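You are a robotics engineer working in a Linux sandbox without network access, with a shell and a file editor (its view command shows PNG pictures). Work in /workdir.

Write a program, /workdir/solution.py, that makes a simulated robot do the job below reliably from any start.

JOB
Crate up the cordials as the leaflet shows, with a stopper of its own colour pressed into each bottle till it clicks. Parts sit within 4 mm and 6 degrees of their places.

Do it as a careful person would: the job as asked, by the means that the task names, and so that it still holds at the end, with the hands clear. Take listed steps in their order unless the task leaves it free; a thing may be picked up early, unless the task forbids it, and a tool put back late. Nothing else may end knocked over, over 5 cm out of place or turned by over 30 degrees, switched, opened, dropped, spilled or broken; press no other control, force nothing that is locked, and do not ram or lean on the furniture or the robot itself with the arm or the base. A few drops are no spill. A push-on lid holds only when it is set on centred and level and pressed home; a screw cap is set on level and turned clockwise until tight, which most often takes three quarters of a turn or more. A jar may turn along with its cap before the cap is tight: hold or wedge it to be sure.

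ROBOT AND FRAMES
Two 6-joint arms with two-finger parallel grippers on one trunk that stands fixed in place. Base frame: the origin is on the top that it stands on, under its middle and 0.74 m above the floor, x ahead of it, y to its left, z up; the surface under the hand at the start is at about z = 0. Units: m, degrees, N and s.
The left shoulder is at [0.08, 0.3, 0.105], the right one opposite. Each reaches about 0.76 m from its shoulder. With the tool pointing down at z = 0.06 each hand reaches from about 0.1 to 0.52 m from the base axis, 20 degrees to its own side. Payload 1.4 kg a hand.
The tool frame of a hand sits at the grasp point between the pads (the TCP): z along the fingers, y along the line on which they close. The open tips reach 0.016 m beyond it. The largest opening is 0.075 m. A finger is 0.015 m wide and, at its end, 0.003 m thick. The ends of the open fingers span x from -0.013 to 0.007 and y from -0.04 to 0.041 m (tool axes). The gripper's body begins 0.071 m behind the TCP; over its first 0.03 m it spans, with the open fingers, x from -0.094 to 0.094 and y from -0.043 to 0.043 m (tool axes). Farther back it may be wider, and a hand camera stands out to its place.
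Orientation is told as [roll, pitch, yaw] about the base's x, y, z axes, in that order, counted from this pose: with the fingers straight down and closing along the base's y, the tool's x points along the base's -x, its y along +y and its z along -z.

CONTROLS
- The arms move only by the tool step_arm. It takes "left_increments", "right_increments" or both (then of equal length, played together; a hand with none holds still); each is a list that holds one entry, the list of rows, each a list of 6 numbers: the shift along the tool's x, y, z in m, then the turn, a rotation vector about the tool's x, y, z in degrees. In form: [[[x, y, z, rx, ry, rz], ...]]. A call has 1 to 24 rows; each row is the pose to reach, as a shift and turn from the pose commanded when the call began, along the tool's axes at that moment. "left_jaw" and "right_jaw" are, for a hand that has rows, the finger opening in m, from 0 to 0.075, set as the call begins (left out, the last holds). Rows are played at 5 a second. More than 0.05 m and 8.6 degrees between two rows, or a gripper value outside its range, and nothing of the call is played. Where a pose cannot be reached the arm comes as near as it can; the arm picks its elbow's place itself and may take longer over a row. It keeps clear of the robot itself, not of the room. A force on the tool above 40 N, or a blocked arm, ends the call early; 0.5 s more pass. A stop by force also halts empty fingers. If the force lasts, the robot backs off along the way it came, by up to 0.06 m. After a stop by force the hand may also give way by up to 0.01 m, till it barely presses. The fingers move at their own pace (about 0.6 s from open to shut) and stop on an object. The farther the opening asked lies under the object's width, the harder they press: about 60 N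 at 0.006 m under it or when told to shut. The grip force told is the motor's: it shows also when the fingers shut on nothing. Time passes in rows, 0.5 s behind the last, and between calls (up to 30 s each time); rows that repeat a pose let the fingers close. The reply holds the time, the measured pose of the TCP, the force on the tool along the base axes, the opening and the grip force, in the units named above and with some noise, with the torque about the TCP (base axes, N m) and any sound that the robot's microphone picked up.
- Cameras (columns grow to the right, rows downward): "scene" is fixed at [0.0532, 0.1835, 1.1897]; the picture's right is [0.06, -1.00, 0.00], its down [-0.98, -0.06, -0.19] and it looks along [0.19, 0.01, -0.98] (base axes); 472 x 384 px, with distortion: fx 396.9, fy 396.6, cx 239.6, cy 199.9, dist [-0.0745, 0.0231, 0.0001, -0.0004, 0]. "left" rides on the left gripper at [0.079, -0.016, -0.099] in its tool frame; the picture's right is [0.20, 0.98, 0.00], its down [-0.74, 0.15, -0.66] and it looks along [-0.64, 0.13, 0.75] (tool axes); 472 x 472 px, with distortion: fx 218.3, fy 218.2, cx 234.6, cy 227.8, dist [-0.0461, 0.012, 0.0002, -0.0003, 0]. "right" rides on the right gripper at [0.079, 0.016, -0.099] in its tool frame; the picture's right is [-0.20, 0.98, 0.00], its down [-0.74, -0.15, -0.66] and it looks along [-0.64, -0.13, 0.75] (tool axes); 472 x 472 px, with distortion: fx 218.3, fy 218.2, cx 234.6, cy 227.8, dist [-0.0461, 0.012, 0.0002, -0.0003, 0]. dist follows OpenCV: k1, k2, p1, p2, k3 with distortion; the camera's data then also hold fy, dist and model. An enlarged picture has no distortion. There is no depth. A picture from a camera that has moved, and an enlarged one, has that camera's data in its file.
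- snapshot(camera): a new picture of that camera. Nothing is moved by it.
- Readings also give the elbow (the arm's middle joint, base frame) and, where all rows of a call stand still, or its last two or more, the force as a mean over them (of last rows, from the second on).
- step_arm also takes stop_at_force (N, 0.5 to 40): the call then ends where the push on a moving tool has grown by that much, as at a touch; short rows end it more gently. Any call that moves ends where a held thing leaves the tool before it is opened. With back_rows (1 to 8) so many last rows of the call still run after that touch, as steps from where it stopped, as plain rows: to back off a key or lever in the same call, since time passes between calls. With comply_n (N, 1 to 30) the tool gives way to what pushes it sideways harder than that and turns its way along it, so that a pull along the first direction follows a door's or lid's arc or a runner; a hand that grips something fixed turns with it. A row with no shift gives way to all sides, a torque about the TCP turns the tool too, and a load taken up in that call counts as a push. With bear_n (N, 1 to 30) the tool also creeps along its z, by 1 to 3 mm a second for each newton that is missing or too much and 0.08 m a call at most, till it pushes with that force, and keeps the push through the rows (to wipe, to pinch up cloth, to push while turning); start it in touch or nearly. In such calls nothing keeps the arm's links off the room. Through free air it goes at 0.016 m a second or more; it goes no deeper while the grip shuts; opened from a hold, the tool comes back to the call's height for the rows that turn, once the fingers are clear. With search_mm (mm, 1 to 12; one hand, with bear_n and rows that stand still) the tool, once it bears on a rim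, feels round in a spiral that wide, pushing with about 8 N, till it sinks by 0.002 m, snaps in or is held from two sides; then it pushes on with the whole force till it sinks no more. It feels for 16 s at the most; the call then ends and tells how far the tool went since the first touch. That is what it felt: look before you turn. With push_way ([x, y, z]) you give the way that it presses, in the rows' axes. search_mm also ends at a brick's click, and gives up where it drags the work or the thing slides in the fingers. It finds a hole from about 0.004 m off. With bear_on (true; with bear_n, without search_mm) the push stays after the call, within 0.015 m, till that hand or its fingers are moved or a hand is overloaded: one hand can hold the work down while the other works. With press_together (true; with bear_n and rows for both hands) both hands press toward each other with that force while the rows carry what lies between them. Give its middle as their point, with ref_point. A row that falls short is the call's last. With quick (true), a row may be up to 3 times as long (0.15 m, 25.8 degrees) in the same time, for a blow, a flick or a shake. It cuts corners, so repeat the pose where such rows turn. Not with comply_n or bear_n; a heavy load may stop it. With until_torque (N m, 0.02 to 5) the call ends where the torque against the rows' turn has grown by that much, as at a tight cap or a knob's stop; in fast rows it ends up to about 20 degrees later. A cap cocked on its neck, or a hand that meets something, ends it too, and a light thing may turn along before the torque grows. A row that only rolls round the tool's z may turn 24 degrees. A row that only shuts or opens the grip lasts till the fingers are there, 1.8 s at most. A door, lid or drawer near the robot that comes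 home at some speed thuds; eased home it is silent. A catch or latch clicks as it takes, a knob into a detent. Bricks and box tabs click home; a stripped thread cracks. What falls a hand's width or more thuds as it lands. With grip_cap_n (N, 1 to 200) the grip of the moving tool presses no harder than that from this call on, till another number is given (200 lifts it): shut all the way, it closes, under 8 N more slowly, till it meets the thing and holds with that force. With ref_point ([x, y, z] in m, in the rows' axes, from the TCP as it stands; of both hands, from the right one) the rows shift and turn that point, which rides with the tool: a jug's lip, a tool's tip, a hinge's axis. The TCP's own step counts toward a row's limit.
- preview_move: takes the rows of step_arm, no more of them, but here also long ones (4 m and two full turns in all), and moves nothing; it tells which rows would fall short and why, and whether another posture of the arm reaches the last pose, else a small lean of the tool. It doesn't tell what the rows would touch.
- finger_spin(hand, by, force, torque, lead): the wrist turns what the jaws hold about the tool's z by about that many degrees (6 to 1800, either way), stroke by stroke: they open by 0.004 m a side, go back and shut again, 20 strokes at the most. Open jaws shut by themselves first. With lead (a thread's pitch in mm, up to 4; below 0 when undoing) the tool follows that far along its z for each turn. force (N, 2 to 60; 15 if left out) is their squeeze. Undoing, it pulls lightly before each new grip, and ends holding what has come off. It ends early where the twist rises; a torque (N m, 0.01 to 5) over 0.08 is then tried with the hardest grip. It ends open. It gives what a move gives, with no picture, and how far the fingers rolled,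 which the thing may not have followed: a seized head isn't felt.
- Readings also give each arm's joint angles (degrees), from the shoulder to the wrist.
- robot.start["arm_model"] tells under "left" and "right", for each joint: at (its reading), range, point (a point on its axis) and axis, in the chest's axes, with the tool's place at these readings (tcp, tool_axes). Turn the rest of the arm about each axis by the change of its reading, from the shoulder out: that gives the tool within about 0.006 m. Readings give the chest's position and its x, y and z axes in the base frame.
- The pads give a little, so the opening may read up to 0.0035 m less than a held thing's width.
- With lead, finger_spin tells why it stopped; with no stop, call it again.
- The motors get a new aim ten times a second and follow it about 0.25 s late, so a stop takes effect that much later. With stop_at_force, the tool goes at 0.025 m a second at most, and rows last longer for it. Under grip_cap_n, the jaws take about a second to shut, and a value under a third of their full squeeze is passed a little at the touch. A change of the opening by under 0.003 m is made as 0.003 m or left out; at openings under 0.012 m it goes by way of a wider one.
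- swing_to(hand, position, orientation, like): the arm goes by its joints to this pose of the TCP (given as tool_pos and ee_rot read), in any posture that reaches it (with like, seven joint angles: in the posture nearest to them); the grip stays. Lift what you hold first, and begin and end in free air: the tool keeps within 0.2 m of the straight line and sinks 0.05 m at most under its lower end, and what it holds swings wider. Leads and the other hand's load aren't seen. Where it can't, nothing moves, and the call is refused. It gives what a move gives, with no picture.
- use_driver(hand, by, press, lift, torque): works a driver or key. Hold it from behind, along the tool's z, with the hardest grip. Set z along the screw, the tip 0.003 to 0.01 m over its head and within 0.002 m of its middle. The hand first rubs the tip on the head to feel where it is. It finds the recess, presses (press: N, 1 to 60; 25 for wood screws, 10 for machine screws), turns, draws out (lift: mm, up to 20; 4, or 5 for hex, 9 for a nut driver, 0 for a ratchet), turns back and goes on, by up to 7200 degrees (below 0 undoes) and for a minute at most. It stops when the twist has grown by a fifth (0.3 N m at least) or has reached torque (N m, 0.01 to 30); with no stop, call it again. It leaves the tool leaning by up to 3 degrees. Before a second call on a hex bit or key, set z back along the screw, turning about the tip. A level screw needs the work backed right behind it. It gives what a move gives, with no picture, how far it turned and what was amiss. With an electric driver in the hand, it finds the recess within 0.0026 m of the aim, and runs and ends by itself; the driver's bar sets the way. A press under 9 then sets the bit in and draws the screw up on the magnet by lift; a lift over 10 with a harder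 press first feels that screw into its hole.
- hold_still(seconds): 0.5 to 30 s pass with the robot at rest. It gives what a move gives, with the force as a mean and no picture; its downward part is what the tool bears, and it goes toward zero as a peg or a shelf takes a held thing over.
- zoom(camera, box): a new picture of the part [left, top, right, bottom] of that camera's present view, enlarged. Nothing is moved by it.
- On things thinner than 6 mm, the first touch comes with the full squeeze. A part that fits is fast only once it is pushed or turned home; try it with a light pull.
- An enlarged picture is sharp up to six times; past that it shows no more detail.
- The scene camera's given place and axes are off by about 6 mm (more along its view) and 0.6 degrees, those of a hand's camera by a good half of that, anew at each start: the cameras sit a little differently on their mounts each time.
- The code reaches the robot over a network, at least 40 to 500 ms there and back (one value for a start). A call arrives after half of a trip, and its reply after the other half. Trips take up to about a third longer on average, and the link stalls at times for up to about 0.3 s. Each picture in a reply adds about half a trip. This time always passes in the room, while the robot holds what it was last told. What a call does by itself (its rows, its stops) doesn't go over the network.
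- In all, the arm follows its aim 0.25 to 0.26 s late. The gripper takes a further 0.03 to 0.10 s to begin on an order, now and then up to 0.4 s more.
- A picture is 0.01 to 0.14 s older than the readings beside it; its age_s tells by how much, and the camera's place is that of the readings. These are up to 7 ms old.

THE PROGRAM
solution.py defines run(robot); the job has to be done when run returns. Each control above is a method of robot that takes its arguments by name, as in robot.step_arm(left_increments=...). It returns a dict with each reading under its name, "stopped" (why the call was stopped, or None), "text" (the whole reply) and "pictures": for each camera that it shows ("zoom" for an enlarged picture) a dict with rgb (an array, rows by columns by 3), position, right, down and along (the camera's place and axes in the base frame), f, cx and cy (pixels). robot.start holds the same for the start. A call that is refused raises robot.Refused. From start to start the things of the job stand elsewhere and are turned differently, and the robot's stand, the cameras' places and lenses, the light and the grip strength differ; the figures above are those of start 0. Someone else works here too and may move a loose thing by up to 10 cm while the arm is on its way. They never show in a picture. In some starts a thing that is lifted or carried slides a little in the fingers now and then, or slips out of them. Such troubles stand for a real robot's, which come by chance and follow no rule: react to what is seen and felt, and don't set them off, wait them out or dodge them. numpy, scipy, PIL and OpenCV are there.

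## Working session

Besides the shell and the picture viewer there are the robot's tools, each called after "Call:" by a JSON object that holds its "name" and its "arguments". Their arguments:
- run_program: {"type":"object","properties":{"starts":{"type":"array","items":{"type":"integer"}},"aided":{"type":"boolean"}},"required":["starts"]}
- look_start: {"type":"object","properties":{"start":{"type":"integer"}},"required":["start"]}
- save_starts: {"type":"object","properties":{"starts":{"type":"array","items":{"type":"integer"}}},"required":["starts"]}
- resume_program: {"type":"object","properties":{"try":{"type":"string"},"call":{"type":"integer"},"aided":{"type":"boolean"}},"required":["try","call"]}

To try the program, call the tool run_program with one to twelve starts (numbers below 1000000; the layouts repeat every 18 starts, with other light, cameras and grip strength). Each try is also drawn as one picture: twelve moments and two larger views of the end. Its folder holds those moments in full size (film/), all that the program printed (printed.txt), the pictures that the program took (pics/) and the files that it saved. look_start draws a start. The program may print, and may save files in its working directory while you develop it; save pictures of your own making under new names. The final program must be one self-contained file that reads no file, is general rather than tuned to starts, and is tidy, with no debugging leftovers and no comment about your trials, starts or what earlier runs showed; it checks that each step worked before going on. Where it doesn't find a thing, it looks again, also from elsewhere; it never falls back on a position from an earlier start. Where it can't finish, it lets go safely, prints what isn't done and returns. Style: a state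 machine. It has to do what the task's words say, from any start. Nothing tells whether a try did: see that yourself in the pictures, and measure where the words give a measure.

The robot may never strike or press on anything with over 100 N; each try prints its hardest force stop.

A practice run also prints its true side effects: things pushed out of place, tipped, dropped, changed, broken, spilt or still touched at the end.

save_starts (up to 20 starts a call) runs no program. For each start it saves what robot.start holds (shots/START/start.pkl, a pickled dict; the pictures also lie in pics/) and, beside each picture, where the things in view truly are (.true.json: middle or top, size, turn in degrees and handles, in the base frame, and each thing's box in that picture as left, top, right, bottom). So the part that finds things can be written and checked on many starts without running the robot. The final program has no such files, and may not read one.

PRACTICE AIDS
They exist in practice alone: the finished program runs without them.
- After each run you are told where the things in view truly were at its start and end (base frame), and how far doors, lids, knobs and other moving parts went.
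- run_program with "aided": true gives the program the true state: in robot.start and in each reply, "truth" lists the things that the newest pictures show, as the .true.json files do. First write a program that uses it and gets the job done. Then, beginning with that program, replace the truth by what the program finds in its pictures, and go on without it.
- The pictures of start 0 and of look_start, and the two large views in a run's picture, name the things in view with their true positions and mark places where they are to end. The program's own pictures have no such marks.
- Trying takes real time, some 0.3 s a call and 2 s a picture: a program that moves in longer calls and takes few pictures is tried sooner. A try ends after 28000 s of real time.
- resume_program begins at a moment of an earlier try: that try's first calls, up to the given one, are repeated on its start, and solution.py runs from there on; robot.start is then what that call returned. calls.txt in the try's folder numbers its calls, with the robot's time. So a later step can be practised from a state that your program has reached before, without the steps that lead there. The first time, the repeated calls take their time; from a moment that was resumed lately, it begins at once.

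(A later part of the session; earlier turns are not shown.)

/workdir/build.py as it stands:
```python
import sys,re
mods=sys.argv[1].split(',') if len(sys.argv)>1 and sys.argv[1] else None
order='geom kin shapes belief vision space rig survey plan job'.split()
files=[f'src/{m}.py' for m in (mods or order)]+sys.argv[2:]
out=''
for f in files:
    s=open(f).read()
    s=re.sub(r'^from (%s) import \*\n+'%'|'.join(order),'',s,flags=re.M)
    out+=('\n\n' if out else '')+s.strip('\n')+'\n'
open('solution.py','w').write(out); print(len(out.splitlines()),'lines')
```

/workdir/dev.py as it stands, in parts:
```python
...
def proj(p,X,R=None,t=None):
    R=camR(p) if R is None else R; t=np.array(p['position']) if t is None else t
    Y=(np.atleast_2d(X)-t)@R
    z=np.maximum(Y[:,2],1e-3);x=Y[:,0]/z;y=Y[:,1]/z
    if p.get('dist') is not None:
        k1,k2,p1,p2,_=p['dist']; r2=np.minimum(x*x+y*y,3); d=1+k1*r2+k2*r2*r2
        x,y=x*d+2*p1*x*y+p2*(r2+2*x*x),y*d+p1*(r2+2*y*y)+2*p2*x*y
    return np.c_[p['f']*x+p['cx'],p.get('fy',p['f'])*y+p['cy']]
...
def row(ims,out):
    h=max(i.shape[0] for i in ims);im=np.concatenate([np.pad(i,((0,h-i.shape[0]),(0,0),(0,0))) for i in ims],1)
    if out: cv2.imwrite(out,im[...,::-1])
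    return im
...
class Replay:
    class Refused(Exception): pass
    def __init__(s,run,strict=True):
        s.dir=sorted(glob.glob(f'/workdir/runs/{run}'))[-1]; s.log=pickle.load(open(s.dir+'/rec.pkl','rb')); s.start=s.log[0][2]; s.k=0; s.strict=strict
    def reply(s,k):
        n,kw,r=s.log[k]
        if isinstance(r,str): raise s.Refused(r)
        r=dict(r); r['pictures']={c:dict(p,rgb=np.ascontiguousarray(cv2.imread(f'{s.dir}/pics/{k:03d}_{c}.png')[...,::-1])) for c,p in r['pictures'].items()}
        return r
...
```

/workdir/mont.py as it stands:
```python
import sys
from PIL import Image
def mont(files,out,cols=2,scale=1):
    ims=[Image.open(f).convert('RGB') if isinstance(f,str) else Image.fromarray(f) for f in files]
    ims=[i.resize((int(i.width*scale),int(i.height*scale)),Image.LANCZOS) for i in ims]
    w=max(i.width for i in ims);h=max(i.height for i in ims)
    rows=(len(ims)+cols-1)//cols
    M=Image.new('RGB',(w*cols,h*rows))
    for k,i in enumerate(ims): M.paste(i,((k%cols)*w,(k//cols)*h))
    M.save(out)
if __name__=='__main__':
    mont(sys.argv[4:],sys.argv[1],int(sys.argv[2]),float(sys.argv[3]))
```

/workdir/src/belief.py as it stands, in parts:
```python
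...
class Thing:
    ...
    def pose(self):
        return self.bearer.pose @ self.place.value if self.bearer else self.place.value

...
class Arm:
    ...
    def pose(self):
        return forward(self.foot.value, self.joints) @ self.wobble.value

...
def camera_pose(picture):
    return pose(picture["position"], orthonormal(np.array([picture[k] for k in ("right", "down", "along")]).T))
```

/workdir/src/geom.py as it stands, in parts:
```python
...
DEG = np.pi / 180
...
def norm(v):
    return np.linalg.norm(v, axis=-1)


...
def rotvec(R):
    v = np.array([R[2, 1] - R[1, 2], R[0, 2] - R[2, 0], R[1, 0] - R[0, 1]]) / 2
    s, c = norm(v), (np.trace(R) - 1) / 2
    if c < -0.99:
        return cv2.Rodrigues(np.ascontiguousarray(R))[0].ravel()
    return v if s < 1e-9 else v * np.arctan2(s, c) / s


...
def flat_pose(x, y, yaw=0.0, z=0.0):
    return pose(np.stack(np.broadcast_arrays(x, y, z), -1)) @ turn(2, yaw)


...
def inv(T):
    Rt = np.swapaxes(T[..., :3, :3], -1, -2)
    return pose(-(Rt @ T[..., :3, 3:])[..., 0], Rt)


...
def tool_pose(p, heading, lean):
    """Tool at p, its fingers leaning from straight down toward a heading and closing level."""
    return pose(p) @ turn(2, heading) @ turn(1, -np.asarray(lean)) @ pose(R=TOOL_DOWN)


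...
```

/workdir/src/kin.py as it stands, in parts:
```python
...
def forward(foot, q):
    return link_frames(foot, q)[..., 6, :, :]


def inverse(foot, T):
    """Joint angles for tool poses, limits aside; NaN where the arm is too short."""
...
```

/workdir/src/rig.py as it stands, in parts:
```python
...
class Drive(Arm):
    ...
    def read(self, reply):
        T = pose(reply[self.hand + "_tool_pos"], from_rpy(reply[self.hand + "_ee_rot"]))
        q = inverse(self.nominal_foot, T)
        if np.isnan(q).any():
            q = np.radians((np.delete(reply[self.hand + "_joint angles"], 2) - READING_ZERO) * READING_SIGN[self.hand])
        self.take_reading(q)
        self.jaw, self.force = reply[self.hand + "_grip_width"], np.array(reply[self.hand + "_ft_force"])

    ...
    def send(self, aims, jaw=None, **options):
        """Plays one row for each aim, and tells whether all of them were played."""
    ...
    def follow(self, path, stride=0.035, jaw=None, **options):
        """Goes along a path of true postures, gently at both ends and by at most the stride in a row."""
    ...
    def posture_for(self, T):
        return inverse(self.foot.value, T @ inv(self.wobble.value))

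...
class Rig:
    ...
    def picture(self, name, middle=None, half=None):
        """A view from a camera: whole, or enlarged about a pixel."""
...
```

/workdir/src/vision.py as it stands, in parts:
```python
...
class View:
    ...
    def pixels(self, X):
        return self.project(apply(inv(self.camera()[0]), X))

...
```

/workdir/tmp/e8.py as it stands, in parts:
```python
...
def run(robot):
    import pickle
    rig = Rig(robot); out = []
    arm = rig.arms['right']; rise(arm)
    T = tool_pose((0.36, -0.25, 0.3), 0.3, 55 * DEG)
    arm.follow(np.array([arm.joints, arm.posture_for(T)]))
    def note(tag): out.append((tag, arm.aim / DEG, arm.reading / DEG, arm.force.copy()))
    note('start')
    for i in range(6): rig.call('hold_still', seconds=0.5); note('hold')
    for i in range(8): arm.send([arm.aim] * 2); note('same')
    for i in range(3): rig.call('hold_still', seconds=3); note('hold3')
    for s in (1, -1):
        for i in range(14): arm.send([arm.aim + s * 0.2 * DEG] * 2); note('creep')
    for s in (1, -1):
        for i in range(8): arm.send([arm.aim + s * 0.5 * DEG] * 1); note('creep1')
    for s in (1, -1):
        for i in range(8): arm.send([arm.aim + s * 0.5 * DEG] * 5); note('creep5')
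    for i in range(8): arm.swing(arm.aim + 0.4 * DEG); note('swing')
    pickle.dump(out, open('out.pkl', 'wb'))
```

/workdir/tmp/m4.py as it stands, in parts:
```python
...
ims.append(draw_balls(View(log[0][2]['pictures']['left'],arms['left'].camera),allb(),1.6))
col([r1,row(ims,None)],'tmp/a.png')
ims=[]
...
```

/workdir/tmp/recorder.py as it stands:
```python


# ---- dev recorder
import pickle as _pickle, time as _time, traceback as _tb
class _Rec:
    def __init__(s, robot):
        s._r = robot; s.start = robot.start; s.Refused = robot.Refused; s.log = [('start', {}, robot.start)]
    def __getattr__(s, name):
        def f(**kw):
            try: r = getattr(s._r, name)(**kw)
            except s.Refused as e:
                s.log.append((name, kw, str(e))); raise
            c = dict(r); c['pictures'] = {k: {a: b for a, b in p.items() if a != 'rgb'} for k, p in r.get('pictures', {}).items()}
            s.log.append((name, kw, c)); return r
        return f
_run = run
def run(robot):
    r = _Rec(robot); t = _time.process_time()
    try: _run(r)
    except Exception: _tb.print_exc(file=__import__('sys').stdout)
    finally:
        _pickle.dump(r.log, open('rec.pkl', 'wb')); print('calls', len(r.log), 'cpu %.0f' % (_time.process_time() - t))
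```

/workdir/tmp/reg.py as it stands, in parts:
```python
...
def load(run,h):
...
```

```bash
cd /workdir; cat > tmp/t.py <<'E'
from dev import *
np.set_printoptions(precision=2)
out=pickle.load(open('runs/010_start3/out.pkl','rb')); q0=out[0][2]
for tag,a,q,f in out: print('%-7s'%tag,' '.join('%5.2f'%v for v in q-q0),'|',' '.join('%5.2f'%v for v in a-q),'|',' '.join('%3.0f'%v for v in f))
E
./py tmp/t.py
```

```text
start    0.00  0.00  0.00  0.00  0.00  0.00 | -0.09 -0.57  0.62 -0.79  0.65  0.71 |   1  -1   2
hold     0.03 -0.01  0.03 -0.03 -0.02 -0.02 | -0.12 -0.56  0.59 -0.76  0.68  0.73 |   1  -1   3
hold     0.03 -0.02  0.07 -0.05 -0.02 -0.02 | -0.12 -0.55  0.56 -0.74  0.68  0.73 |   2  -1   3
hold    -0.01  0.06 -0.06  0.11  0.08  0.08 | -0.07 -0.63  0.68 -0.90  0.57  0.63 |   2  -1   3
hold     0.02  0.05 -0.03  0.09  0.06  0.06 | -0.10 -0.62  0.65 -0.88  0.60  0.65 |   2  -0   2
hold     0.02  0.05 -0.03  0.09  0.06  0.06 | -0.10 -0.62  0.65 -0.88  0.60  0.65 |   1  -1   2
hold     0.02  0.04  0.00  0.07  0.06  0.06 | -0.10 -0.61  0.62 -0.86  0.60  0.65 |   1  -1   3
same     0.05  0.04  0.00  0.06  0.03  0.05 | -0.13 -0.61  0.62 -0.85  0.62  0.66 |   2  -1   3
same     0.05  0.01  0.05  0.05  0.03  0.05 | -0.14 -0.58  0.58 -0.84  0.62  0.66 |   1  -1   2
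same     0.05  0.01  0.05  0.05  0.03  0.05 | -0.14 -0.58  0.58 -0.84  0.62  0.66 |   2  -1   2
same     0.11  0.02  0.01  0.06 -0.02  0.01 | -0.20 -0.60  0.61 -0.85  0.67  0.70 |   2  -0   2
same     0.14  0.02  0.01  0.06 -0.04 -0.00 | -0.23 -0.60  0.61 -0.85  0.70  0.72 |   1   0   2
same     0.14  0.02  0.01  0.06 -0.04 -0.00 | -0.23 -0.60  0.61 -0.85  0.70  0.72 |   1  -0   2
same     0.14  0.01  0.05  0.04 -0.04 -0.00 | -0.23 -0.58  0.58 -0.83  0.70  0.72 |   1  -0   2
same     0.14 -0.01  0.06  0.05 -0.05 -0.01 | -0.23 -0.57  0.57 -0.84  0.70  0.72 |   1  -0   1
hold3    0.11 -0.01  0.08  0.04  0.06  0.07 | -0.20 -0.57  0.54 -0.83  0.59  0.64 |   1   1   2
hold3    0.12 -0.04  0.12  0.02  0.06  0.07 | -0.20 -0.54  0.50 -0.81  0.60  0.64 |   2   0   1
hold3    0.15 -0.05  0.15 -0.00  0.03  0.05 | -0.23 -0.53  0.47 -0.79  0.62  0.66 |   2   1   2
creep    0.20 -0.10  0.31 -0.09  0.18  0.35 | -0.09 -0.27  0.51 -0.50  0.67  0.56 |   1  -1   4
creep    0.28 -0.12  0.67 -0.19  0.54  0.52 |  0.03 -0.05  0.35 -0.20  0.51  0.59 |   1   1   4
creep    0.51 -0.12  0.90 -0.19  0.71  0.83 |  0.01  0.15  0.32  0.00  0.55  0.48 |   0  -1   0
creep    0.61 -0.04  1.16 -0.16  1.11  1.07 |  0.10  0.27  0.26  0.17  0.34  0.44 |  -0  -0   0
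creep    0.74  0.27  1.25  0.06  1.17  1.29 |  0.18  0.16  0.37  0.15  0.49  0.42 |  -1  -1  -1
creep    0.81  0.28  1.42  0.19  1.90  1.54 |  0.30  0.35  0.40  0.22 -0.05  0.37 |  -0   0   1
creep    1.17  0.42  1.56  0.34  1.95  1.70 |  0.14  0.41  0.46  0.27  0.10  0.41 |  -0  -1   2
creep    1.41  0.46  2.01  0.27  2.00  1.94 |  0.11  0.57  0.22  0.54  0.25  0.37 |  -0  -1   0
creep    1.47  1.11  1.92  0.77  2.18  2.18 |  0.25  0.12  0.50  0.24  0.27  0.33 |   0   0   0
creep    1.89  1.11  2.16  0.74  2.19  2.33 |  0.02  0.32  0.46  0.47  0.47  0.38 |   1  -1   1
creep    1.85  1.48  2.09  1.22  2.50  2.51 |  0.27  0.15  0.73  0.19  0.35  0.40 |   0  -0   1
creep    2.05  1.47  2.58  1.25  3.02  2.93 |  0.27  0.36  0.45  0.36  0.03  0.18 |   0   1   1
creep    2.17  1.60  2.94  1.39  3.05  3.17 |  0.34  0.43  0.29  0.42  0.20  0.14 |  -0   1   2
creep    2.46  1.62  3.29  1.44  3.15  3.39 |  0.25  0.61  0.13  0.57  0.30  0.12 |   0  -0   3
creep    2.49  1.67  3.38  1.53  3.19  3.42 |  0.03  0.36 -0.16  0.28  0.06 -0.11 |  -0  -1  -1
creep    2.40  1.68  3.33  1.53  3.01  3.35 | -0.08  0.15 -0.31  0.08  0.04 -0.23 |  -0  -1  -3
creep    2.22  1.65  3.19  1.60  3.01  3.31 | -0.10 -0.02 -0.37 -0.19 -0.16 -0.40 |  -0  -0  -1
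creep    2.11  1.68  3.02  1.57  2.75  2.97 | -0.19 -0.26 -0.40 -0.36 -0.10 -0.26 |  -1   1  -3
creep    1.74  1.62  3.00  1.46  2.79  2.85 | -0.02 -0.40 -0.57 -0.45 -0.34 -0.34 |   0   1  -2
creep    1.71  1.48  2.74  1.28  2.42  2.68 | -0.19 -0.45 -0.51 -0.47 -0.17 -0.37 |   0  -0  -3
creep    1.40  1.43  2.41  1.24  2.45  2.73 | -0.09 -0.60 -0.39 -0.63 -0.40 -0.62 |   0   1  -2
creep    1.13  0.95  2.25  0.80  2.13  2.36 | -0.02 -0.32 -0.42 -0.39 -0.28 -0.45 |   0   1  -1
creep    1.06  0.98  1.87  0.89  1.85  1.99 | -0.14 -0.56 -0.25 -0.68 -0.20 -0.28 |  -0   2  -1
creep    1.01  0.62  1.68  0.79  1.60  1.83 | -0.30 -0.39 -0.26 -0.78 -0.15 -0.32 |  -0  -0  -2
creep    0.71  0.38  1.73  0.54  1.47  1.75 | -0.19 -0.35 -0.51 -0.73 -0.21 -0.44 |  -1   0  -2
creep    0.63  0.17  1.39  0.29  0.93  1.35 | -0.31 -0.34 -0.37 -0.68  0.12 -0.24 |   0   2  -2
creep    0.29  0.09  0.83  0.30  0.87  1.19 | -0.18 -0.47 -0.01 -0.89 -0.01 -0.28 |   0   0  -4
creep    0.17 -0.12  0.84 -0.05  0.49  0.97 | -0.26 -0.45 -0.21 -0.74  0.16 -0.26 |   0   2   0
creep1   0.49 -0.24  0.86 -0.03  0.73  1.12 | -0.08  0.17  0.26 -0.26  0.42  0.09 |   1  -1   3
creep1   0.46 -0.18  1.37  0.03  1.55  1.37 |  0.46  0.61  0.25  0.18  0.10  0.34 |  -1  -1  -2
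creep1   1.17  0.48  1.54  0.48  1.76  1.62 |  0.24  0.45  0.59  0.23  0.39  0.59 |  -1  -0  -0
creep1   1.63  1.05  2.00  0.99  2.39  2.50 |  0.29  0.38  0.62  0.22  0.26  0.22 |   0  -0   2
creep1   2.05  1.65  2.28  1.54  2.87  3.03 |  0.36  0.28  0.84  0.17  0.29  0.18 |   0  -0   2
creep1   2.64  2.19  2.78  2.12  3.19  3.44 |  0.28  0.24  0.84  0.09  0.47  0.28 |   1   0   2
creep1   2.84  2.35  3.70  2.30  4.26  4.03 |  0.58  0.58  0.42  0.42 -0.11  0.18 |  -0   1   2
creep1   3.67  3.09  3.95  3.08  4.18  4.43 |  0.24  0.34  0.67  0.13  0.47  0.28 |  -2  -1  -2
creep1   3.38  3.01  4.05  3.08  4.24  4.50 |  0.03 -0.08  0.07 -0.37 -0.09 -0.29 |  -2   0  -2
creep1   3.04  2.95  3.94  2.67  4.11  4.07 | -0.13 -0.53 -0.32 -0.46 -0.45 -0.36 |   0   1  -0
creep1   2.69  2.26  3.69  2.41  3.33  3.40 | -0.27 -0.33 -0.57 -0.70 -0.17 -0.19 |   0  -1   0
creep1   2.27  1.61  3.41  1.74  2.55  2.96 | -0.36 -0.18 -0.79 -0.53  0.11 -0.25 |   0   0  -2
creep1   1.59  1.21  2.73  1.43  2.29  2.54 | -0.18 -0.28 -0.61 -0.71 -0.14 -0.33 |   1   0  -0
creep1   1.04  0.68  2.08  0.91  2.02  2.17 | -0.12 -0.25 -0.46 -0.70 -0.37 -0.46 |   1   0   1
creep1   0.26  0.24  1.72  0.30  1.61  1.87 |  0.16 -0.32 -0.60 -0.59 -0.46 -0.66 |  -0   0  -4
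creep1  -0.13 -0.28  1.03 -0.20  1.13  1.23 |  0.05 -0.29 -0.41 -0.59 -0.48 -0.52 |   2  -1   2
creep5   0.12 -0.31  1.10 -0.23  1.17  1.26 |  0.30  0.24  0.03 -0.06 -0.02 -0.05 |   1  -1   0
creep5   0.39  0.24  1.17  0.16  1.78  1.71 |  0.52  0.19  0.46  0.05 -0.13  0.00 |   0  -0   1
creep5   0.76  0.31  2.00  0.22  2.07  1.93 |  0.65  0.61  0.12  0.49  0.08  0.28 |   0  -0   2
creep5   1.41  1.32  1.80  1.35  2.54  2.60 |  0.50  0.10  0.82 -0.14  0.11  0.11 |  -0  -1   0
creep5   2.07  1.42  3.10  1.35  2.78  3.09 |  0.34  0.51  0.03  0.36  0.37  0.12 |   0  -0  -1
creep5   2.67  2.11  3.10  1.89  3.26  3.42 |  0.25  0.32  0.52  0.32  0.39  0.29 |   0  -2   1
creep5   3.23  2.66  3.53  2.57  3.73  3.98 |  0.18  0.27  0.59  0.14  0.42  0.23 |  -1  -1   1
creep5   3.50  3.19  4.14  2.96  4.48  4.59 |  0.41  0.24  0.48  0.25  0.17  0.12 |  -1  -2   1
creep5   3.31  3.11  4.10  2.84  4.34  4.46 |  0.10 -0.18  0.02 -0.13 -0.19 -0.25 |   2   0   2
creep5   2.90  2.92  4.07  2.78  4.08  3.94 |  0.01 -0.49 -0.44 -0.57 -0.43 -0.23 |   1   1  -2
creep5   2.22  2.41  3.42  2.36  3.56  3.54 |  0.19 -0.48 -0.30 -0.65 -0.40 -0.33 |  -0  -0  -2
creep5   2.08  2.02  2.96  1.99  3.11  3.00 | -0.16 -0.59 -0.34 -0.78 -0.46 -0.29 |   0  -1  -3
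creep5   1.51  1.26  2.57  1.60  2.61  2.73 | -0.10 -0.33 -0.44 -0.89 -0.46 -0.52 |  -0   1  -1
creep5   0.73  0.92  2.00  1.10  2.27  2.25 |  0.18 -0.49 -0.38 -0.89 -0.62 -0.54 |   1   1  -1
creep5   0.42  0.32  1.32  0.62  1.56  1.83 | -0.01 -0.39 -0.19 -0.91 -0.41 -0.62 |  -0   0  -3
creep5  -0.16 -0.09  0.85  0.40  1.07  1.37 |  0.07 -0.48 -0.22 -1.19 -0.41 -0.66 |  -0  -0  -1
swing    0.22 -0.10  0.86 -0.05  0.88  1.18 |  0.09 -0.07  0.16 -0.34  0.18 -0.07 |   0  -1   2
swing    0.61 -0.18  1.13 -0.08  1.22  1.39 |  0.10  0.41  0.30  0.09  0.24  0.12 |   0  -0   2
swing    1.00  0.30  1.44 -0.04  1.28  1.33 |  0.11  0.33  0.38  0.45  0.57  0.58 |   2  -1   4
swing    1.33  0.42  2.19  0.01  1.92  1.84 |  0.18  0.61  0.04  0.80  0.34  0.47 |  -0   1  -1
swing    1.70  0.99  2.27  0.66  2.29  2.31 |  0.21  0.43  0.36  0.55  0.36  0.40 |   1  -1   2
swing    1.88  1.45  2.60  1.02  3.00  2.68 |  0.44  0.38  0.42  0.59  0.05  0.43 |   1  -1   3
swing    2.53  1.78  3.08  1.48  3.08  3.09 |  0.18  0.45  0.34  0.53  0.37  0.42 |  -1  -1  -1
swing    2.70  2.23  3.45  1.82  3.70  3.41 |  0.41  0.40  0.37  0.59  0.15  0.50 |  -1  -1   0
```

```bash
cd /workdir; python3 - <<'E'
s=open('tmp/e8.py').read()
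a=s.index("    for i in range(6): rig.call"); b=s.index("    pickle.dump")
s=s[:a]+'''    def step(x, n=2, **kw):
        T = forward(arm.nominal_foot, arm.aim); arm.send([inverse(arm.nominal_foot, pose(x) @ T)] * n, **kw)
    for size in (3e-3, 1e-5, 1e-4, 3e-4, 1e-3):
        for i in range(12): step([0, 0, -size]); note('%g' % size)
    for i in range(12): step([0, 0, -1e-3], stop_at_force=30); note('saf')
    for i in range(12): step([0, 0, -1e-3], n=8); note('n8')
'''+s[b:]
open('tmp/e9.py','w').write(s)
E
./py build.py geom,kin,shapes,belief,vision,space,rig tmp/e9.py tmp/recorder.py
```

```text
1184 lines
```

Call:
{"name": "run_program", "arguments": {"starts": [1], "aided": true}}

```text
start 1: the program ran to its end; ended at 148 s after 88 calls; force stops 0; side effects: none; picture: runs/011_start1/film.png
truly, at the start (base frame, m): cordial crate middle [0.56, 0.034, 0.037], turned -166.0 degrees; long divider middle [0.406, 0.42, 0.055], turned -65.0 degrees; short divider middle [0.316, 0.378, 0.055], turned -65.0 degrees; short divider middle [0.361, 0.399, 0.055], turned -65.0 degrees; apple cordial bottle middle [0.568, -0.125, 0.083], turned 112.0 degrees; rhubarb cordial bottle middle [0.362, -0.265, 0.083], turned -24.0 degrees; rhubarb cordial bottle middle [0.373, 0.035, 0.083], turned -49.0 degrees; apple cordial bottle middle [0.131, -0.028, 0.083], turned -126.0 degrees; plum cordial bottle middle [0.481, -0.148, 0.083], turned 63.0 degrees; yellow stopper middle [0.346, 0.221, 0.015], turned -139.0 degrees; pink stopper middle [0.129, 0.055, 0.015], turned 87.0 degrees; pink stopper middle [0.346, -0.083, 0.015], turned -52.0 degrees; yellow stopper middle [0.343, 0.165, 0.015], turned -177.0 degrees; purple stopper middle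 [0.391, 0.157, 0.015], turned 84.0 degrees; divider rack middle [0.361, 0.399, 0.013], turned -65.0 degrees; leaflet middle [0.621, 0.455, 0.133], turned -82.0 degrees
truly, at the end (base frame, m): cordial crate middle [0.56, 0.034, 0.037], turned -166.0 degrees; long divider middle [0.406, 0.42, 0.055], turned -65.0 degrees; short divider middle [0.316, 0.378, 0.055], turned -65.0 degrees; short divider middle [0.361, 0.399, 0.055], turned -65.0 degrees; plum cordial bottle middle [0.263, -0.191, 0.083], turned -106.0 degrees; apple cordial bottle middle [0.568, -0.125, 0.083], turned 112.0 degrees; rhubarb cordial bottle middle [0.362, -0.265, 0.083], turned -24.0 degrees; rhubarb cordial bottle middle [0.373, 0.035, 0.083], turned -49.0 degrees; apple cordial bottle middle [0.131, -0.028, 0.083], turned -126.0 degrees; plum cordial bottle middle [0.481, -0.148, 0.083], turned 63.0 degrees; purple stopper middle [0.16, -0.277, 0.015], turned 21.0 degrees; yellow stopper middle [0.346, 0.221, 0.015], turned -139.0 degrees; pink stopper middle [0.129, 0.055, 0.015], turned 87.0 degrees; yellow stopper middle [0.343, 0.165, 0.015], turned -177.0 degrees; purple stopper middle [0.391, 0.157, 0.015], turned 84.0 degrees; divider rack middle [0.361, 0.399, 0.013], turned -65.0 degrees
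calls 89 cpu 0
```

```bash
cd /workdir; cat > tmp/t.py <<'E'
from dev import *
from kin import *
np.set_printoptions(precision=2)
out=pickle.load(open('runs/011_start1/out.pkl','rb')); q0=out[0][2]; F=flat_pose(.06,-.3)
for tag,a,q,f in out:
    A,Q=forward(F,a*DEG),forward(F,q*DEG)
    print('%-7s'%tag,' '.join('%5.2f'%v for v in (Q[:3,3]-A[:3,3])*1e3),'|',' '.join('%5.2f'%v for v in rotvec(Q[:3,:3]@A[:3,:3].T)/DEG),'|',' '.join('%5.2f'%v for v in a-q))
E
./py tmp/t.py
```

```text
start    0.17 -1.86 -0.26 |  0.10  0.65 -1.01 |  0.07 -0.44  0.62 -0.72  0.70  0.66
0.003   -0.63 -0.76 -0.16 |  0.10  0.65 -0.81 | -0.17 -0.33  0.59 -0.79  0.73  0.68
0.003   -0.33 -1.16  0.54 |  0.10  0.65 -0.81 | -0.04 -0.45  0.84 -0.92  0.62  0.61
0.003    0.27 -1.56  0.04 |  0.10  0.65 -0.81 |  0.10 -0.51  0.73 -0.78  0.51  0.53
0.003    0.37 -0.96  0.14 |  0.06  0.75 -0.71 | -0.03 -0.64  0.90 -0.91  0.55  0.53
0.003    0.57 -0.86  0.54 |  0.09  0.65 -0.61 |  0.01 -0.64  0.92 -0.84  0.41  0.47
0.003    0.37 -0.46  0.44 |  0.06  0.75 -0.51 | -0.07 -0.69  1.00 -0.97  0.41  0.44
0.003    0.27 -0.56  0.44 |  0.09  0.66 -0.51 | -0.02 -0.58  0.86 -0.85  0.36  0.43
0.003    0.47 -0.56  0.84 |  0.09  0.66 -0.51 | -0.02 -0.66  0.99 -0.91  0.36  0.43
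0.003   -0.13 -0.86  0.14 |  0.09  0.65 -0.61 | -0.00 -0.45  0.71 -0.82  0.43  0.48
0.003    0.07 -0.66  0.44 |  0.09  0.66 -0.51 |  0.00 -0.53  0.82 -0.86  0.34  0.42
0.003   -0.33 -0.76 -0.06 |  0.09  0.66 -0.51 |  0.02 -0.40  0.63 -0.80  0.33  0.41
0.003   -1.03 -0.56  0.84 |  0.12  0.56 -0.51 | -0.04 -0.26  0.71 -0.91  0.37  0.46
1e-05   -1.03 -0.56  0.75 |  0.12  0.56 -0.51 | -0.04 -0.25  0.68 -0.89  0.37  0.46
1e-05   -1.03 -0.56  0.76 |  0.09  0.66 -0.51 | -0.06 -0.34  0.80 -1.03  0.39  0.45
1e-05   -1.13 -0.36  0.67 |  0.09  0.66 -0.51 | -0.12 -0.31  0.76 -1.01  0.44  0.49
1e-05   -1.03 -0.26  0.68 |  0.12  0.56 -0.41 | -0.08 -0.26  0.67 -0.88  0.31  0.42
1e-05   -1.03 -0.26  0.59 |  0.12  0.56 -0.41 | -0.08 -0.25  0.64 -0.86  0.31  0.42
1e-05   -1.03 -0.26  0.50 |  0.12  0.56 -0.41 | -0.08 -0.25  0.62 -0.84  0.31  0.42
1e-05   -1.13 -0.26  0.51 |  0.09  0.66 -0.41 | -0.09 -0.31  0.73 -0.99  0.34  0.41
1e-05   -1.13 -0.26  0.42 |  0.09  0.66 -0.41 | -0.09 -0.30  0.70 -0.97  0.34  0.41
1e-05   -1.03 -0.26  0.23 |  0.09  0.66 -0.41 | -0.09 -0.31  0.66 -0.92  0.33  0.41
1e-05   -1.03 -0.26  0.24 |  0.09  0.66 -0.41 | -0.09 -0.31  0.66 -0.92  0.33  0.41
1e-05   -1.03 -0.26  0.15 |  0.09  0.66 -0.41 | -0.09 -0.30  0.63 -0.90  0.33  0.41
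1e-05   -1.03 -0.26  0.06 |  0.09  0.66 -0.41 | -0.09 -0.29  0.61 -0.89  0.33  0.41
0.0001  -1.03 -0.26  0.16 |  0.09  0.66 -0.41 | -0.09 -0.30  0.63 -0.91  0.33  0.41
0.0001  -1.13 -0.26  0.16 |  0.09  0.66 -0.41 | -0.09 -0.28  0.63 -0.92  0.34  0.41
0.0001  -0.53 -0.36  0.66 |  0.10  0.45 -0.50 | -0.10 -0.26  0.58 -0.68  0.42  0.46
0.0001  -0.63 -0.36  0.66 |  0.10  0.45 -0.50 | -0.11 -0.24  0.57 -0.69  0.42  0.46
0.0001  -0.63 -0.36  0.66 |  0.07  0.54 -0.50 | -0.12 -0.32  0.69 -0.82  0.44  0.45
0.0001  -0.63 -0.36  0.76 |  0.07  0.54 -0.50 | -0.12 -0.33  0.72 -0.84  0.44  0.45
0.0001  -0.63 -0.36  0.76 |  0.07  0.54 -0.50 | -0.12 -0.33  0.72 -0.84  0.44  0.45
0.0001  -0.63 -0.36  0.76 |  0.07  0.54 -0.50 | -0.12 -0.33  0.72 -0.84  0.44  0.45
0.0001  -0.63 -0.36  0.76 |  0.07  0.54 -0.50 | -0.12 -0.33  0.72 -0.84  0.44  0.45
0.0001  -0.63 -0.36  0.86 |  0.07  0.54 -0.50 | -0.12 -0.34  0.74 -0.86  0.44  0.45
0.0001  -0.43 -0.46  0.16 |  0.10  0.45 -0.50 | -0.07 -0.23  0.44 -0.57  0.39  0.44
0.0001  -0.43 -0.46  0.26 |  0.07  0.54 -0.50 | -0.08 -0.32  0.59 -0.72  0.42  0.43
0.0003  -0.43 -0.46  0.46 |  0.07  0.54 -0.50 | -0.08 -0.34  0.65 -0.77  0.42  0.43
0.0003   0.07 -0.46  0.46 |  0.10  0.45 -0.40 |  0.00 -0.37  0.59 -0.60  0.25  0.34
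0.0003   0.07 -0.46  0.66 |  0.10  0.45 -0.40 |  0.00 -0.38  0.64 -0.64  0.25  0.34
0.0003   0.07 -0.46  0.96 |  0.10  0.45 -0.40 |  0.00 -0.41  0.73 -0.70  0.25  0.34
0.0003  -0.03 -0.56  0.46 |  0.10  0.45 -0.50 | -0.03 -0.33  0.57 -0.60  0.36  0.42
0.0003  -0.03 -0.56  0.66 |  0.10  0.45 -0.50 | -0.03 -0.35  0.62 -0.64  0.36  0.42
0.0003   0.07 -0.26 -0.94 |  0.07  0.54 -0.50 | -0.13 -0.32  0.29 -0.42  0.45  0.46
0.0003   0.07 -0.26 -0.74 |  0.07  0.54 -0.50 | -0.13 -0.34  0.34 -0.46  0.45  0.46
0.0003   0.07 -0.36 -1.64 |  0.07  0.54 -0.50 | -0.10 -0.26  0.09 -0.28  0.43  0.44
0.0003   0.07 -0.36 -1.44 |  0.04  0.64 -0.50 | -0.12 -0.36  0.26 -0.46  0.45  0.43
0.0003   0.07 -0.36 -1.24 |  0.04  0.64 -0.50 | -0.12 -0.38  0.32 -0.50  0.45  0.43
0.0003  -0.03 -0.36 -1.04 |  0.04  0.64 -0.50 | -0.12 -0.37  0.36 -0.55  0.46  0.43
0.001    0.47 -0.46 -0.74 |  0.04  0.64 -0.50 | -0.07 -0.50  0.50 -0.56  0.42  0.41
0.001    0.27 -0.36 -1.24 |  0.04  0.64 -0.50 | -0.11 -0.42  0.33 -0.47  0.45  0.43
0.001   -0.13 -0.56 -1.34 |  0.04  0.64 -0.50 | -0.06 -0.33  0.27 -0.50  0.41  0.40
0.001    0.07 -0.26 -0.34 |  0.07  0.54 -0.50 | -0.13 -0.37  0.46 -0.54  0.45  0.46
0.001   -0.03 -0.36 -0.64 |  0.04  0.64 -0.50 | -0.12 -0.41  0.48 -0.62  0.46  0.43
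0.001    0.37  0.24 -0.74 |  0.04  0.64 -0.40 | -0.23 -0.50  0.49 -0.55  0.46  0.43
0.001    0.47  0.04 -0.84 |  0.07  0.54 -0.40 | -0.15 -0.43  0.36 -0.40  0.39  0.41
0.001    0.37  0.04  0.06 |  0.04  0.64 -0.40 | -0.17 -0.56  0.72 -0.72  0.41  0.40
0.001    0.27 -0.36  0.16 |  0.04  0.64 -0.50 | -0.11 -0.53  0.73 -0.75  0.45  0.43
0.001    0.37 -0.36 -0.14 |  0.04  0.64 -0.50 | -0.11 -0.53  0.65 -0.68  0.45  0.42
0.001    0.37 -0.36  0.76 |  0.04  0.64 -0.50 | -0.11 -0.60  0.90 -0.86  0.45  0.42
0.001    0.07 -0.76  0.26 |  0.09  0.66 -0.41 |  0.09 -0.51  0.75 -0.83  0.18  0.31
saf      0.37 -0.06  0.26 |  0.04  0.64 -0.40 | -0.14 -0.57  0.77 -0.76  0.39  0.38
saf      0.47 -0.76  0.56 |  0.09  0.66 -0.51 |  0.04 -0.60  0.86 -0.83  0.31  0.39
saf      0.17 -1.06 -0.14 |  0.06  0.75 -0.51 |  0.11 -0.56  0.74 -0.86  0.26  0.34
saf      0.27 -0.96 -0.24 |  0.01  0.73 -0.60 | -0.00 -0.56  0.71 -0.81  0.46  0.40
saf      0.47 -0.96 -0.34 |  0.04  0.64 -0.60 |  0.02 -0.51  0.59 -0.64  0.43  0.41
saf      0.47 -1.06  0.56 |  0.04  0.64 -0.60 |  0.05 -0.58  0.84 -0.82  0.40  0.39
saf      0.57 -1.16  0.26 |  0.01  0.73 -0.60 |  0.06 -0.66  0.87 -0.88  0.40  0.37
saf      0.37 -1.06 -0.14 |  0.01  0.73 -0.60 |  0.03 -0.59  0.74 -0.82  0.43  0.39
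saf      0.37 -1.06  0.76 |  0.06  0.75 -0.51 |  0.11 -0.67  1.00 -1.02  0.26  0.33
saf     -0.23 -0.96  0.76 |  0.04  0.64 -0.50 |  0.06 -0.45  0.83 -0.95  0.31  0.33
saf     -0.33 -0.96  1.66 |  0.04  0.64 -0.50 |  0.05 -0.50  1.06 -1.14  0.31  0.33
saf     -0.13 -0.76  1.66 |  0.07  0.54 -0.50 |  0.01 -0.46  0.97 -0.98  0.33  0.37
n8      -0.23 -0.86  1.66 |  0.04  0.64 -0.50 |  0.03 -0.52  1.07 -1.12  0.34  0.35
n8      -0.23 -0.56  1.46 |  0.07  0.54 -0.50 | -0.05 -0.42  0.90 -0.94  0.39  0.41
n8      -0.53 -0.76  1.56 |  0.04  0.64 -0.50 | -0.01 -0.44  1.01 -1.13  0.37  0.37
n8      -0.43 -1.06  1.36 |  0.07  0.54 -0.50 |  0.09 -0.36  0.85 -0.96  0.27  0.33
n8      -0.43 -1.16  1.36 |  0.04  0.64 -0.50 |  0.11 -0.44  0.96 -1.10  0.27  0.30
n8      -0.23 -0.66  1.46 |  0.07  0.54 -0.40 |  0.04 -0.43  0.90 -0.96  0.23  0.30
n8      -0.53 -0.76  1.26 |  0.04  0.64 -0.50 | -0.01 -0.42  0.92 -1.07  0.37  0.37
n8      -0.53 -0.76  2.06 |  0.04  0.64 -0.50 | -0.01 -0.47  1.13 -1.23  0.37  0.37
n8      -0.13 -0.66  2.26 |  0.07  0.54 -0.40 |  0.04 -0.49  1.12 -1.11  0.23  0.30
n8      -0.23 -0.86  2.36 |  0.07  0.54 -0.50 |  0.04 -0.46  1.13 -1.13  0.31  0.36
n8      -0.43 -1.06  2.46 |  0.04  0.64 -0.50 |  0.08 -0.50  1.24 -1.31  0.29  0.32
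n8      -0.23 -0.36  2.66 |  0.07  0.54 -0.40 | -0.05 -0.50  1.21 -1.19  0.30  0.35
```

```bash
cd /workdir; python3 - <<'E'
s=open('tmp/e8.py').read()
a=s.index("    for i in range(6): rig.call"); b=s.index("    pickle.dump")
s=s[:a]+'''    def step(x, n=2, **kw):
        T = forward(arm.nominal_foot, arm.aim); arm.send([inverse(arm.nominal_foot, pose(x) @ T)] * n, **kw)
    T = tool_pose((0.38, -0.08, 0.26), 0.6, 40 * DEG)
    arm.follow(np.array([arm.joints, arm.posture_for(T)]))
    step([0, 0, -0.01])
    uv = rig.lenses['right'].pixels(np.array([0.401, 0.018, 0.074]) + [0.065, -0.09, 0])
    for i in range(22):
        step([0, 0, -0.0006]); rig.picture('right', uv, 50); note('s')
    for i in range(40): step([0, 0, 0.003 * (-1) ** i]); note('w')
'''+s[b:]
open('tmp/e9.py','w').write(s)
E
./py build.py geom,kin,shapes,belief,vision,space,rig tmp/e9.py tmp/recorder.py
```

```text
1187 lines
```

Call:
{"name": "run_program", "arguments": {"starts": [3], "aided": true}}

```text
start 3: the program ran to its end; ended at 104 s after 90 calls; force stops 0; side effects: none; picture: runs/012_start3/film.png
truly, at the start (base frame, m): cordial crate middle [0.401, 0.018, 0.037], turned -92.0 degrees; long divider middle [0.379, 0.263, 0.055], turned -99.0 degrees; short divider middle [0.28, 0.278, 0.055], turned -99.0 degrees; short divider middle [0.329, 0.271, 0.055], turned -99.0 degrees; plum cordial bottle middle [0.246, -0.396, 0.083], turned 153.0 degrees; apple cordial bottle middle [0.548, -0.347, 0.083], turned -73.0 degrees; rhubarb cordial bottle middle [0.334, -0.351, 0.083], turned -154.0 degrees; rhubarb cordial bottle middle [0.561, -0.081, 0.083], turned -121.0 degrees; apple cordial bottle middle [0.111, -0.151, 0.083], turned 9.0 degrees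; plum cordial bottle middle [0.621, -0.218, 0.083], turned 95.0 degrees; purple stopper middle [0.186, 0.221, 0.015], turned -78.0 degrees; yellow stopper middle [0.203, 0.017, 0.015], turned 98.0 degrees; pink stopper middle [0.424, -0.195, 0.015], turned -91.0 degrees; pink stopper middle [0.331, -0.257, 0.015], turned 17.0 degrees; yellow stopper middle [0.151, 0.053, 0.015], turned -19.0 degrees; purple stopper middle [0.459, 0.205, 0.015], turned 99.0 degrees
truly, at the end (base frame, m): cordial crate middle [0.401, 0.018, 0.037], turned -92.0 degrees; long divider middle [0.379, 0.263, 0.055], turned -99.0 degrees; short divider middle [0.28, 0.278, 0.055], turned -99.0 degrees; short divider middle [0.329, 0.271, 0.055], turned -99.0 degrees; plum cordial bottle middle [0.246, -0.396, 0.083], turned 153.0 degrees; apple cordial bottle middle [0.548, -0.347, 0.083], turned -73.0 degrees; rhubarb cordial bottle middle [0.334, -0.351, 0.083], turned -154.0 degrees; rhubarb cordial bottle middle [0.561, -0.081, 0.083], turned -121.0 degrees; apple cordial bottle middle [0.111, -0.151, 0.083], turned 9.0 degrees; plum cordial bottle middle [0.621, -0.218, 0.083], turned 95.0 degrees; purple stopper middle [0.186, 0.221, 0.015], turned -78.0 degrees; yellow stopper middle [0.203, 0.017, 0.015], turned 98.0 degrees; pink stopper middle [0.424, -0.195, 0.015], turned -91.0 degrees; yellow stopper middle [0.151, 0.053, 0.015], turned -19.0 degrees; purple stopper middle [0.459, 0.205, 0.015], turned 99.0 degrees; divider rack middle [0.329, 0.271, 0.013], turned -99.0 degrees
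calls 91 cpu 1
```

```bash
cd /workdir; cat > tmp/t.py <<'E'
from dev import *
from vision import *
np.set_printoptions(precision=2)
R=Replay('012_start3'); P=[R.reply(k)['pictures']['zoom'] for k,l in enumerate(R.log) if l[0]=='zoom']
out=pickle.load(open('runs/012_start3/out.pkl','rb'))[1:];F=flat_pose(.06,-.3)
print({k:v for k,v in P[0].items() if k!='rgb'})
C0=camera_pose(P[0]);d=C0[:3,:3]@[(236-P[0]['cx'])/P[0]['f'],(236-P[0]['cy'])/P[0]['f'],1];X=C0[:3,3]+d*(0.05-C0[2,3])/d[2]
g=lambda p:cv2.cvtColor(p['rgb'],cv2.COLOR_RGB2GRAY).astype(np.float32)
W=np.eye(2,3,dtype=np.float32);A0=None
for p,(tag,a,q,f) in zip(P,out):
    _,W=cv2.findTransformECC(g(P[0]),g(p),W,cv2.MOTION_AFFINE,(3,100,1e-6))
    m=W@[236,236,1]-236; pr=proj(p,X)[0]-236
    A,Q=forward(F,a*DEG),forward(F,q*DEG); Ca=A@inv(Q)@camera_pose(p); pa=proj(p,X,Ca[:3,:3],Ca[:3,3])[0]
    A0=pa if A0 is None else A0
    s=norm(X-C0[:3,3])/p['f']*1e3
    print('seen',m*s,'reading-seen',(pr-m)*s,'aim-seen',(pa-A0-m)*s)
for tag,a,q,f in out[22::2]:
    A,Q=forward(F,a*DEG),forward(F,q*DEG); print(' '.join('%5.2f'%v for v in (Q[:3,3]-A[:3,3])*1e3),end=' |')
row([P[0]['rgb'],P[-1]['rgb']],'tmp/a.png')
E
./py tmp/t.py
```

```text
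[ WARN:0@0.355] global loadsave.cpp:275 findDecoder imread_('/workdir/runs/012_start3/pics/008_zoom.png'): can't open/read file: check file path/integrity
Traceback (most recent call last):
  File "/workdir/tmp/t.py", line 4, in <module>
    R=Replay('012_start3'); P=[R.reply(k)['pictures']['zoom'] for k,l in enumerate(R.log) if l[0]=='zoom']
                               ~~~~~~~^^^
  File "/workdir/dev.py", line 95, in reply
    r=dict(r); r['pictures']={c:dict(p,rgb=np.ascontiguousarray(cv2.imread(f'{s.dir}/pics/{k:03d}_{c}.png')[...,::-1])) for c,p in r['pictures'].items()}
                                                                ~~~~~~~~~~~~~~~~~~~~~~~~~~~~~~~~~~~~~~~~~~~^^^^^^^^^^
TypeError: 'NoneType' object is not subscriptable
```

```bash
cd /workdir; ls runs/012_start3/pics | head -20; ls runs/009_start9/pics | head -8; head -12 runs/012_start3/calls.txt | cut -c1-150
```

```text
000_left.json
000_left.png
000_right.json
000_right.png
000_scene.json
000_scene.png
011_zoom.json
011_zoom.png
013_zoom.json
013_zoom.png
015_zoom.json
015_zoom.png
018_zoom.json
018_zoom.png
020_zoom.json
020_zoom.png
022_zoom.json
022_zoom.png
025_zoom.json
025_zoom.png
000_left.json
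000_left.png
000_right.json
000_right.png
000_scene.json
000_scene.png
013_scene.json
013_scene.png
1 5.5 s step_arm
2 6.9 s step_arm
3 8.2 s swing_to
4 11.4 s step_arm
5 15.4 s step_arm
6 16.7 s step_arm
7 17.9 s step_arm
8 18.2 s zoom
9 19.6 s step_arm
10 20.0 s zoom
11 21.4 s step_arm
12 21.7 s zoom
```

```bash
cd /workdir; python3 - <<'E'
s=open('dev.py').read()
s=s.replace("s.k=0; s.strict=strict\n","""s.k=0; s.strict=strict
        import os
        fs=sorted((f for f in glob.glob(s.dir+'/pics/*.png') if not os.path.basename(f).startswith('000_')),key=lambda f:int(os.path.basename(f).split('_')[0]))
        s.files=dict(zip([k for k,l in enumerate(s.log) if k and not isinstance(l[2],str) and l[2]['pictures']],fs))
""")
s=s.replace("cv2.imread(f'{s.dir}/pics/{k:03d}_{c}.png')","cv2.imread(s.files[k])").replace("        if isinstance(r,str): raise s.Refused(r)\n","        if k==0: return r\n        if isinstance(r,str): raise s.Refused(r)\n")
open('dev.py','w').write(s)
E
./py tmp/t.py
```

```text
{'position': array([ 0.27, -0.13,  0.28]), 'right': array([-0.43,  0.89,  0.13]), 'down': array([ 0.2 , -0.05,  0.98]), 'along': array([ 0.88,  0.44, -0.16]), 'f': 972.1, 'cx': 445.8, 'cy': 866.2, 'age_s': 0.089}
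seen [-0.  0.] reading-seen [ 0. -0.] aim-seen [ 0. -0.]
seen [0.2  1.69] reading-seen [-0.01 -0.42] aim-seen [-0.12 -1.05]
seen [0.18 1.87] reading-seen [ 0.01 -0.34] aim-seen [-0.04 -0.58]
seen [0.74 5.81] reading-seen [-0.01 -0.4 ] aim-seen [-0.53 -3.88]
seen [0.54 5.73] reading-seen [ 0.24 -0.42] aim-seen [-0.25 -3.16]
seen [0.36 5.42] reading-seen [ 0.29 -0.4 ] aim-seen [ 0.   -2.21]
seen [0.4  6.93] reading-seen [ 0.23 -0.27] aim-seen [ 0.04 -3.07]
seen [0.1 6.4] reading-seen [ 0.32 -0.31] aim-seen [ 0.41 -1.89]
seen [0.26 8.28] reading-seen [-0.18 -0.53] aim-seen [ 0.32 -3.13]
seen [0.05 8.13] reading-seen [ 0.22 -0.62] aim-seen [ 0.6  -2.34]
seen [0.06 8.28] reading-seen [ 0.34 -0.6 ] aim-seen [ 0.67 -1.83]
seen [ 0.77 11.16] reading-seen [ 0.09 -0.61] aim-seen [ 0.03 -4.07]
seen [ 0.58 11.76] reading-seen [ 0.15 -0.51] aim-seen [ 0.29 -4.02]
seen [ 0.42 11.69] reading-seen [ 0.21 -0.47] aim-seen [ 0.53 -3.3 ]
seen [ 0.33 11.6 ] reading-seen [ 0.25 -0.39] aim-seen [ 0.69 -2.56]
seen [ 0.44 13.23] reading-seen [ 0.17 -0.63] aim-seen [ 0.65 -3.55]
seen [ 0.26 13.16] reading-seen [ 0.22 -0.58] aim-seen [ 0.9  -2.83]
seen [ 0.77 15.35] reading-seen [ 0.94 -1.03] aim-seen [ 0.47 -4.37]
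seen [ 0.8  15.49] reading-seen [ 0.88 -1.03] aim-seen [ 0.51 -3.86]
seen [ 0.76 16.81] reading-seen [ 0.48 -0.95] aim-seen [ 0.63 -4.53]
seen [ 0.78 17.1 ] reading-seen [ 0.52 -1.04] aim-seen [ 0.68 -4.17]
seen [ 0.64 16.85] reading-seen [ 0.66 -1.05] aim-seen [ 0.89 -3.27]
 0.85  0.61 -5.33 | 0.85  0.81 -5.93 | 1.05  0.81 -5.83 | 0.95  0.91 -5.63 | 1.05  0.91 -5.53 | 0.75  0.81 -5.53 | 0.75  0.61 -5.53 | 0.55  0.81 -5.53 | 1.05  0.51 -5.33 | 0.75  0.31 -5.33 | 0.85  0.51 -5.13 | 0.75  1.01 -4.83 | 0.85  1.01 -4.83 | 0.95  0.61 -4.93 | 0.95  0.31 -5.23 | 0.55  0.51 -5.53 | 0.85  0.61 -5.13 | 0.65  0.81 -5.03 | 0.85  0.51 -5.03 | 0.65  0.81 -5.03 |
```

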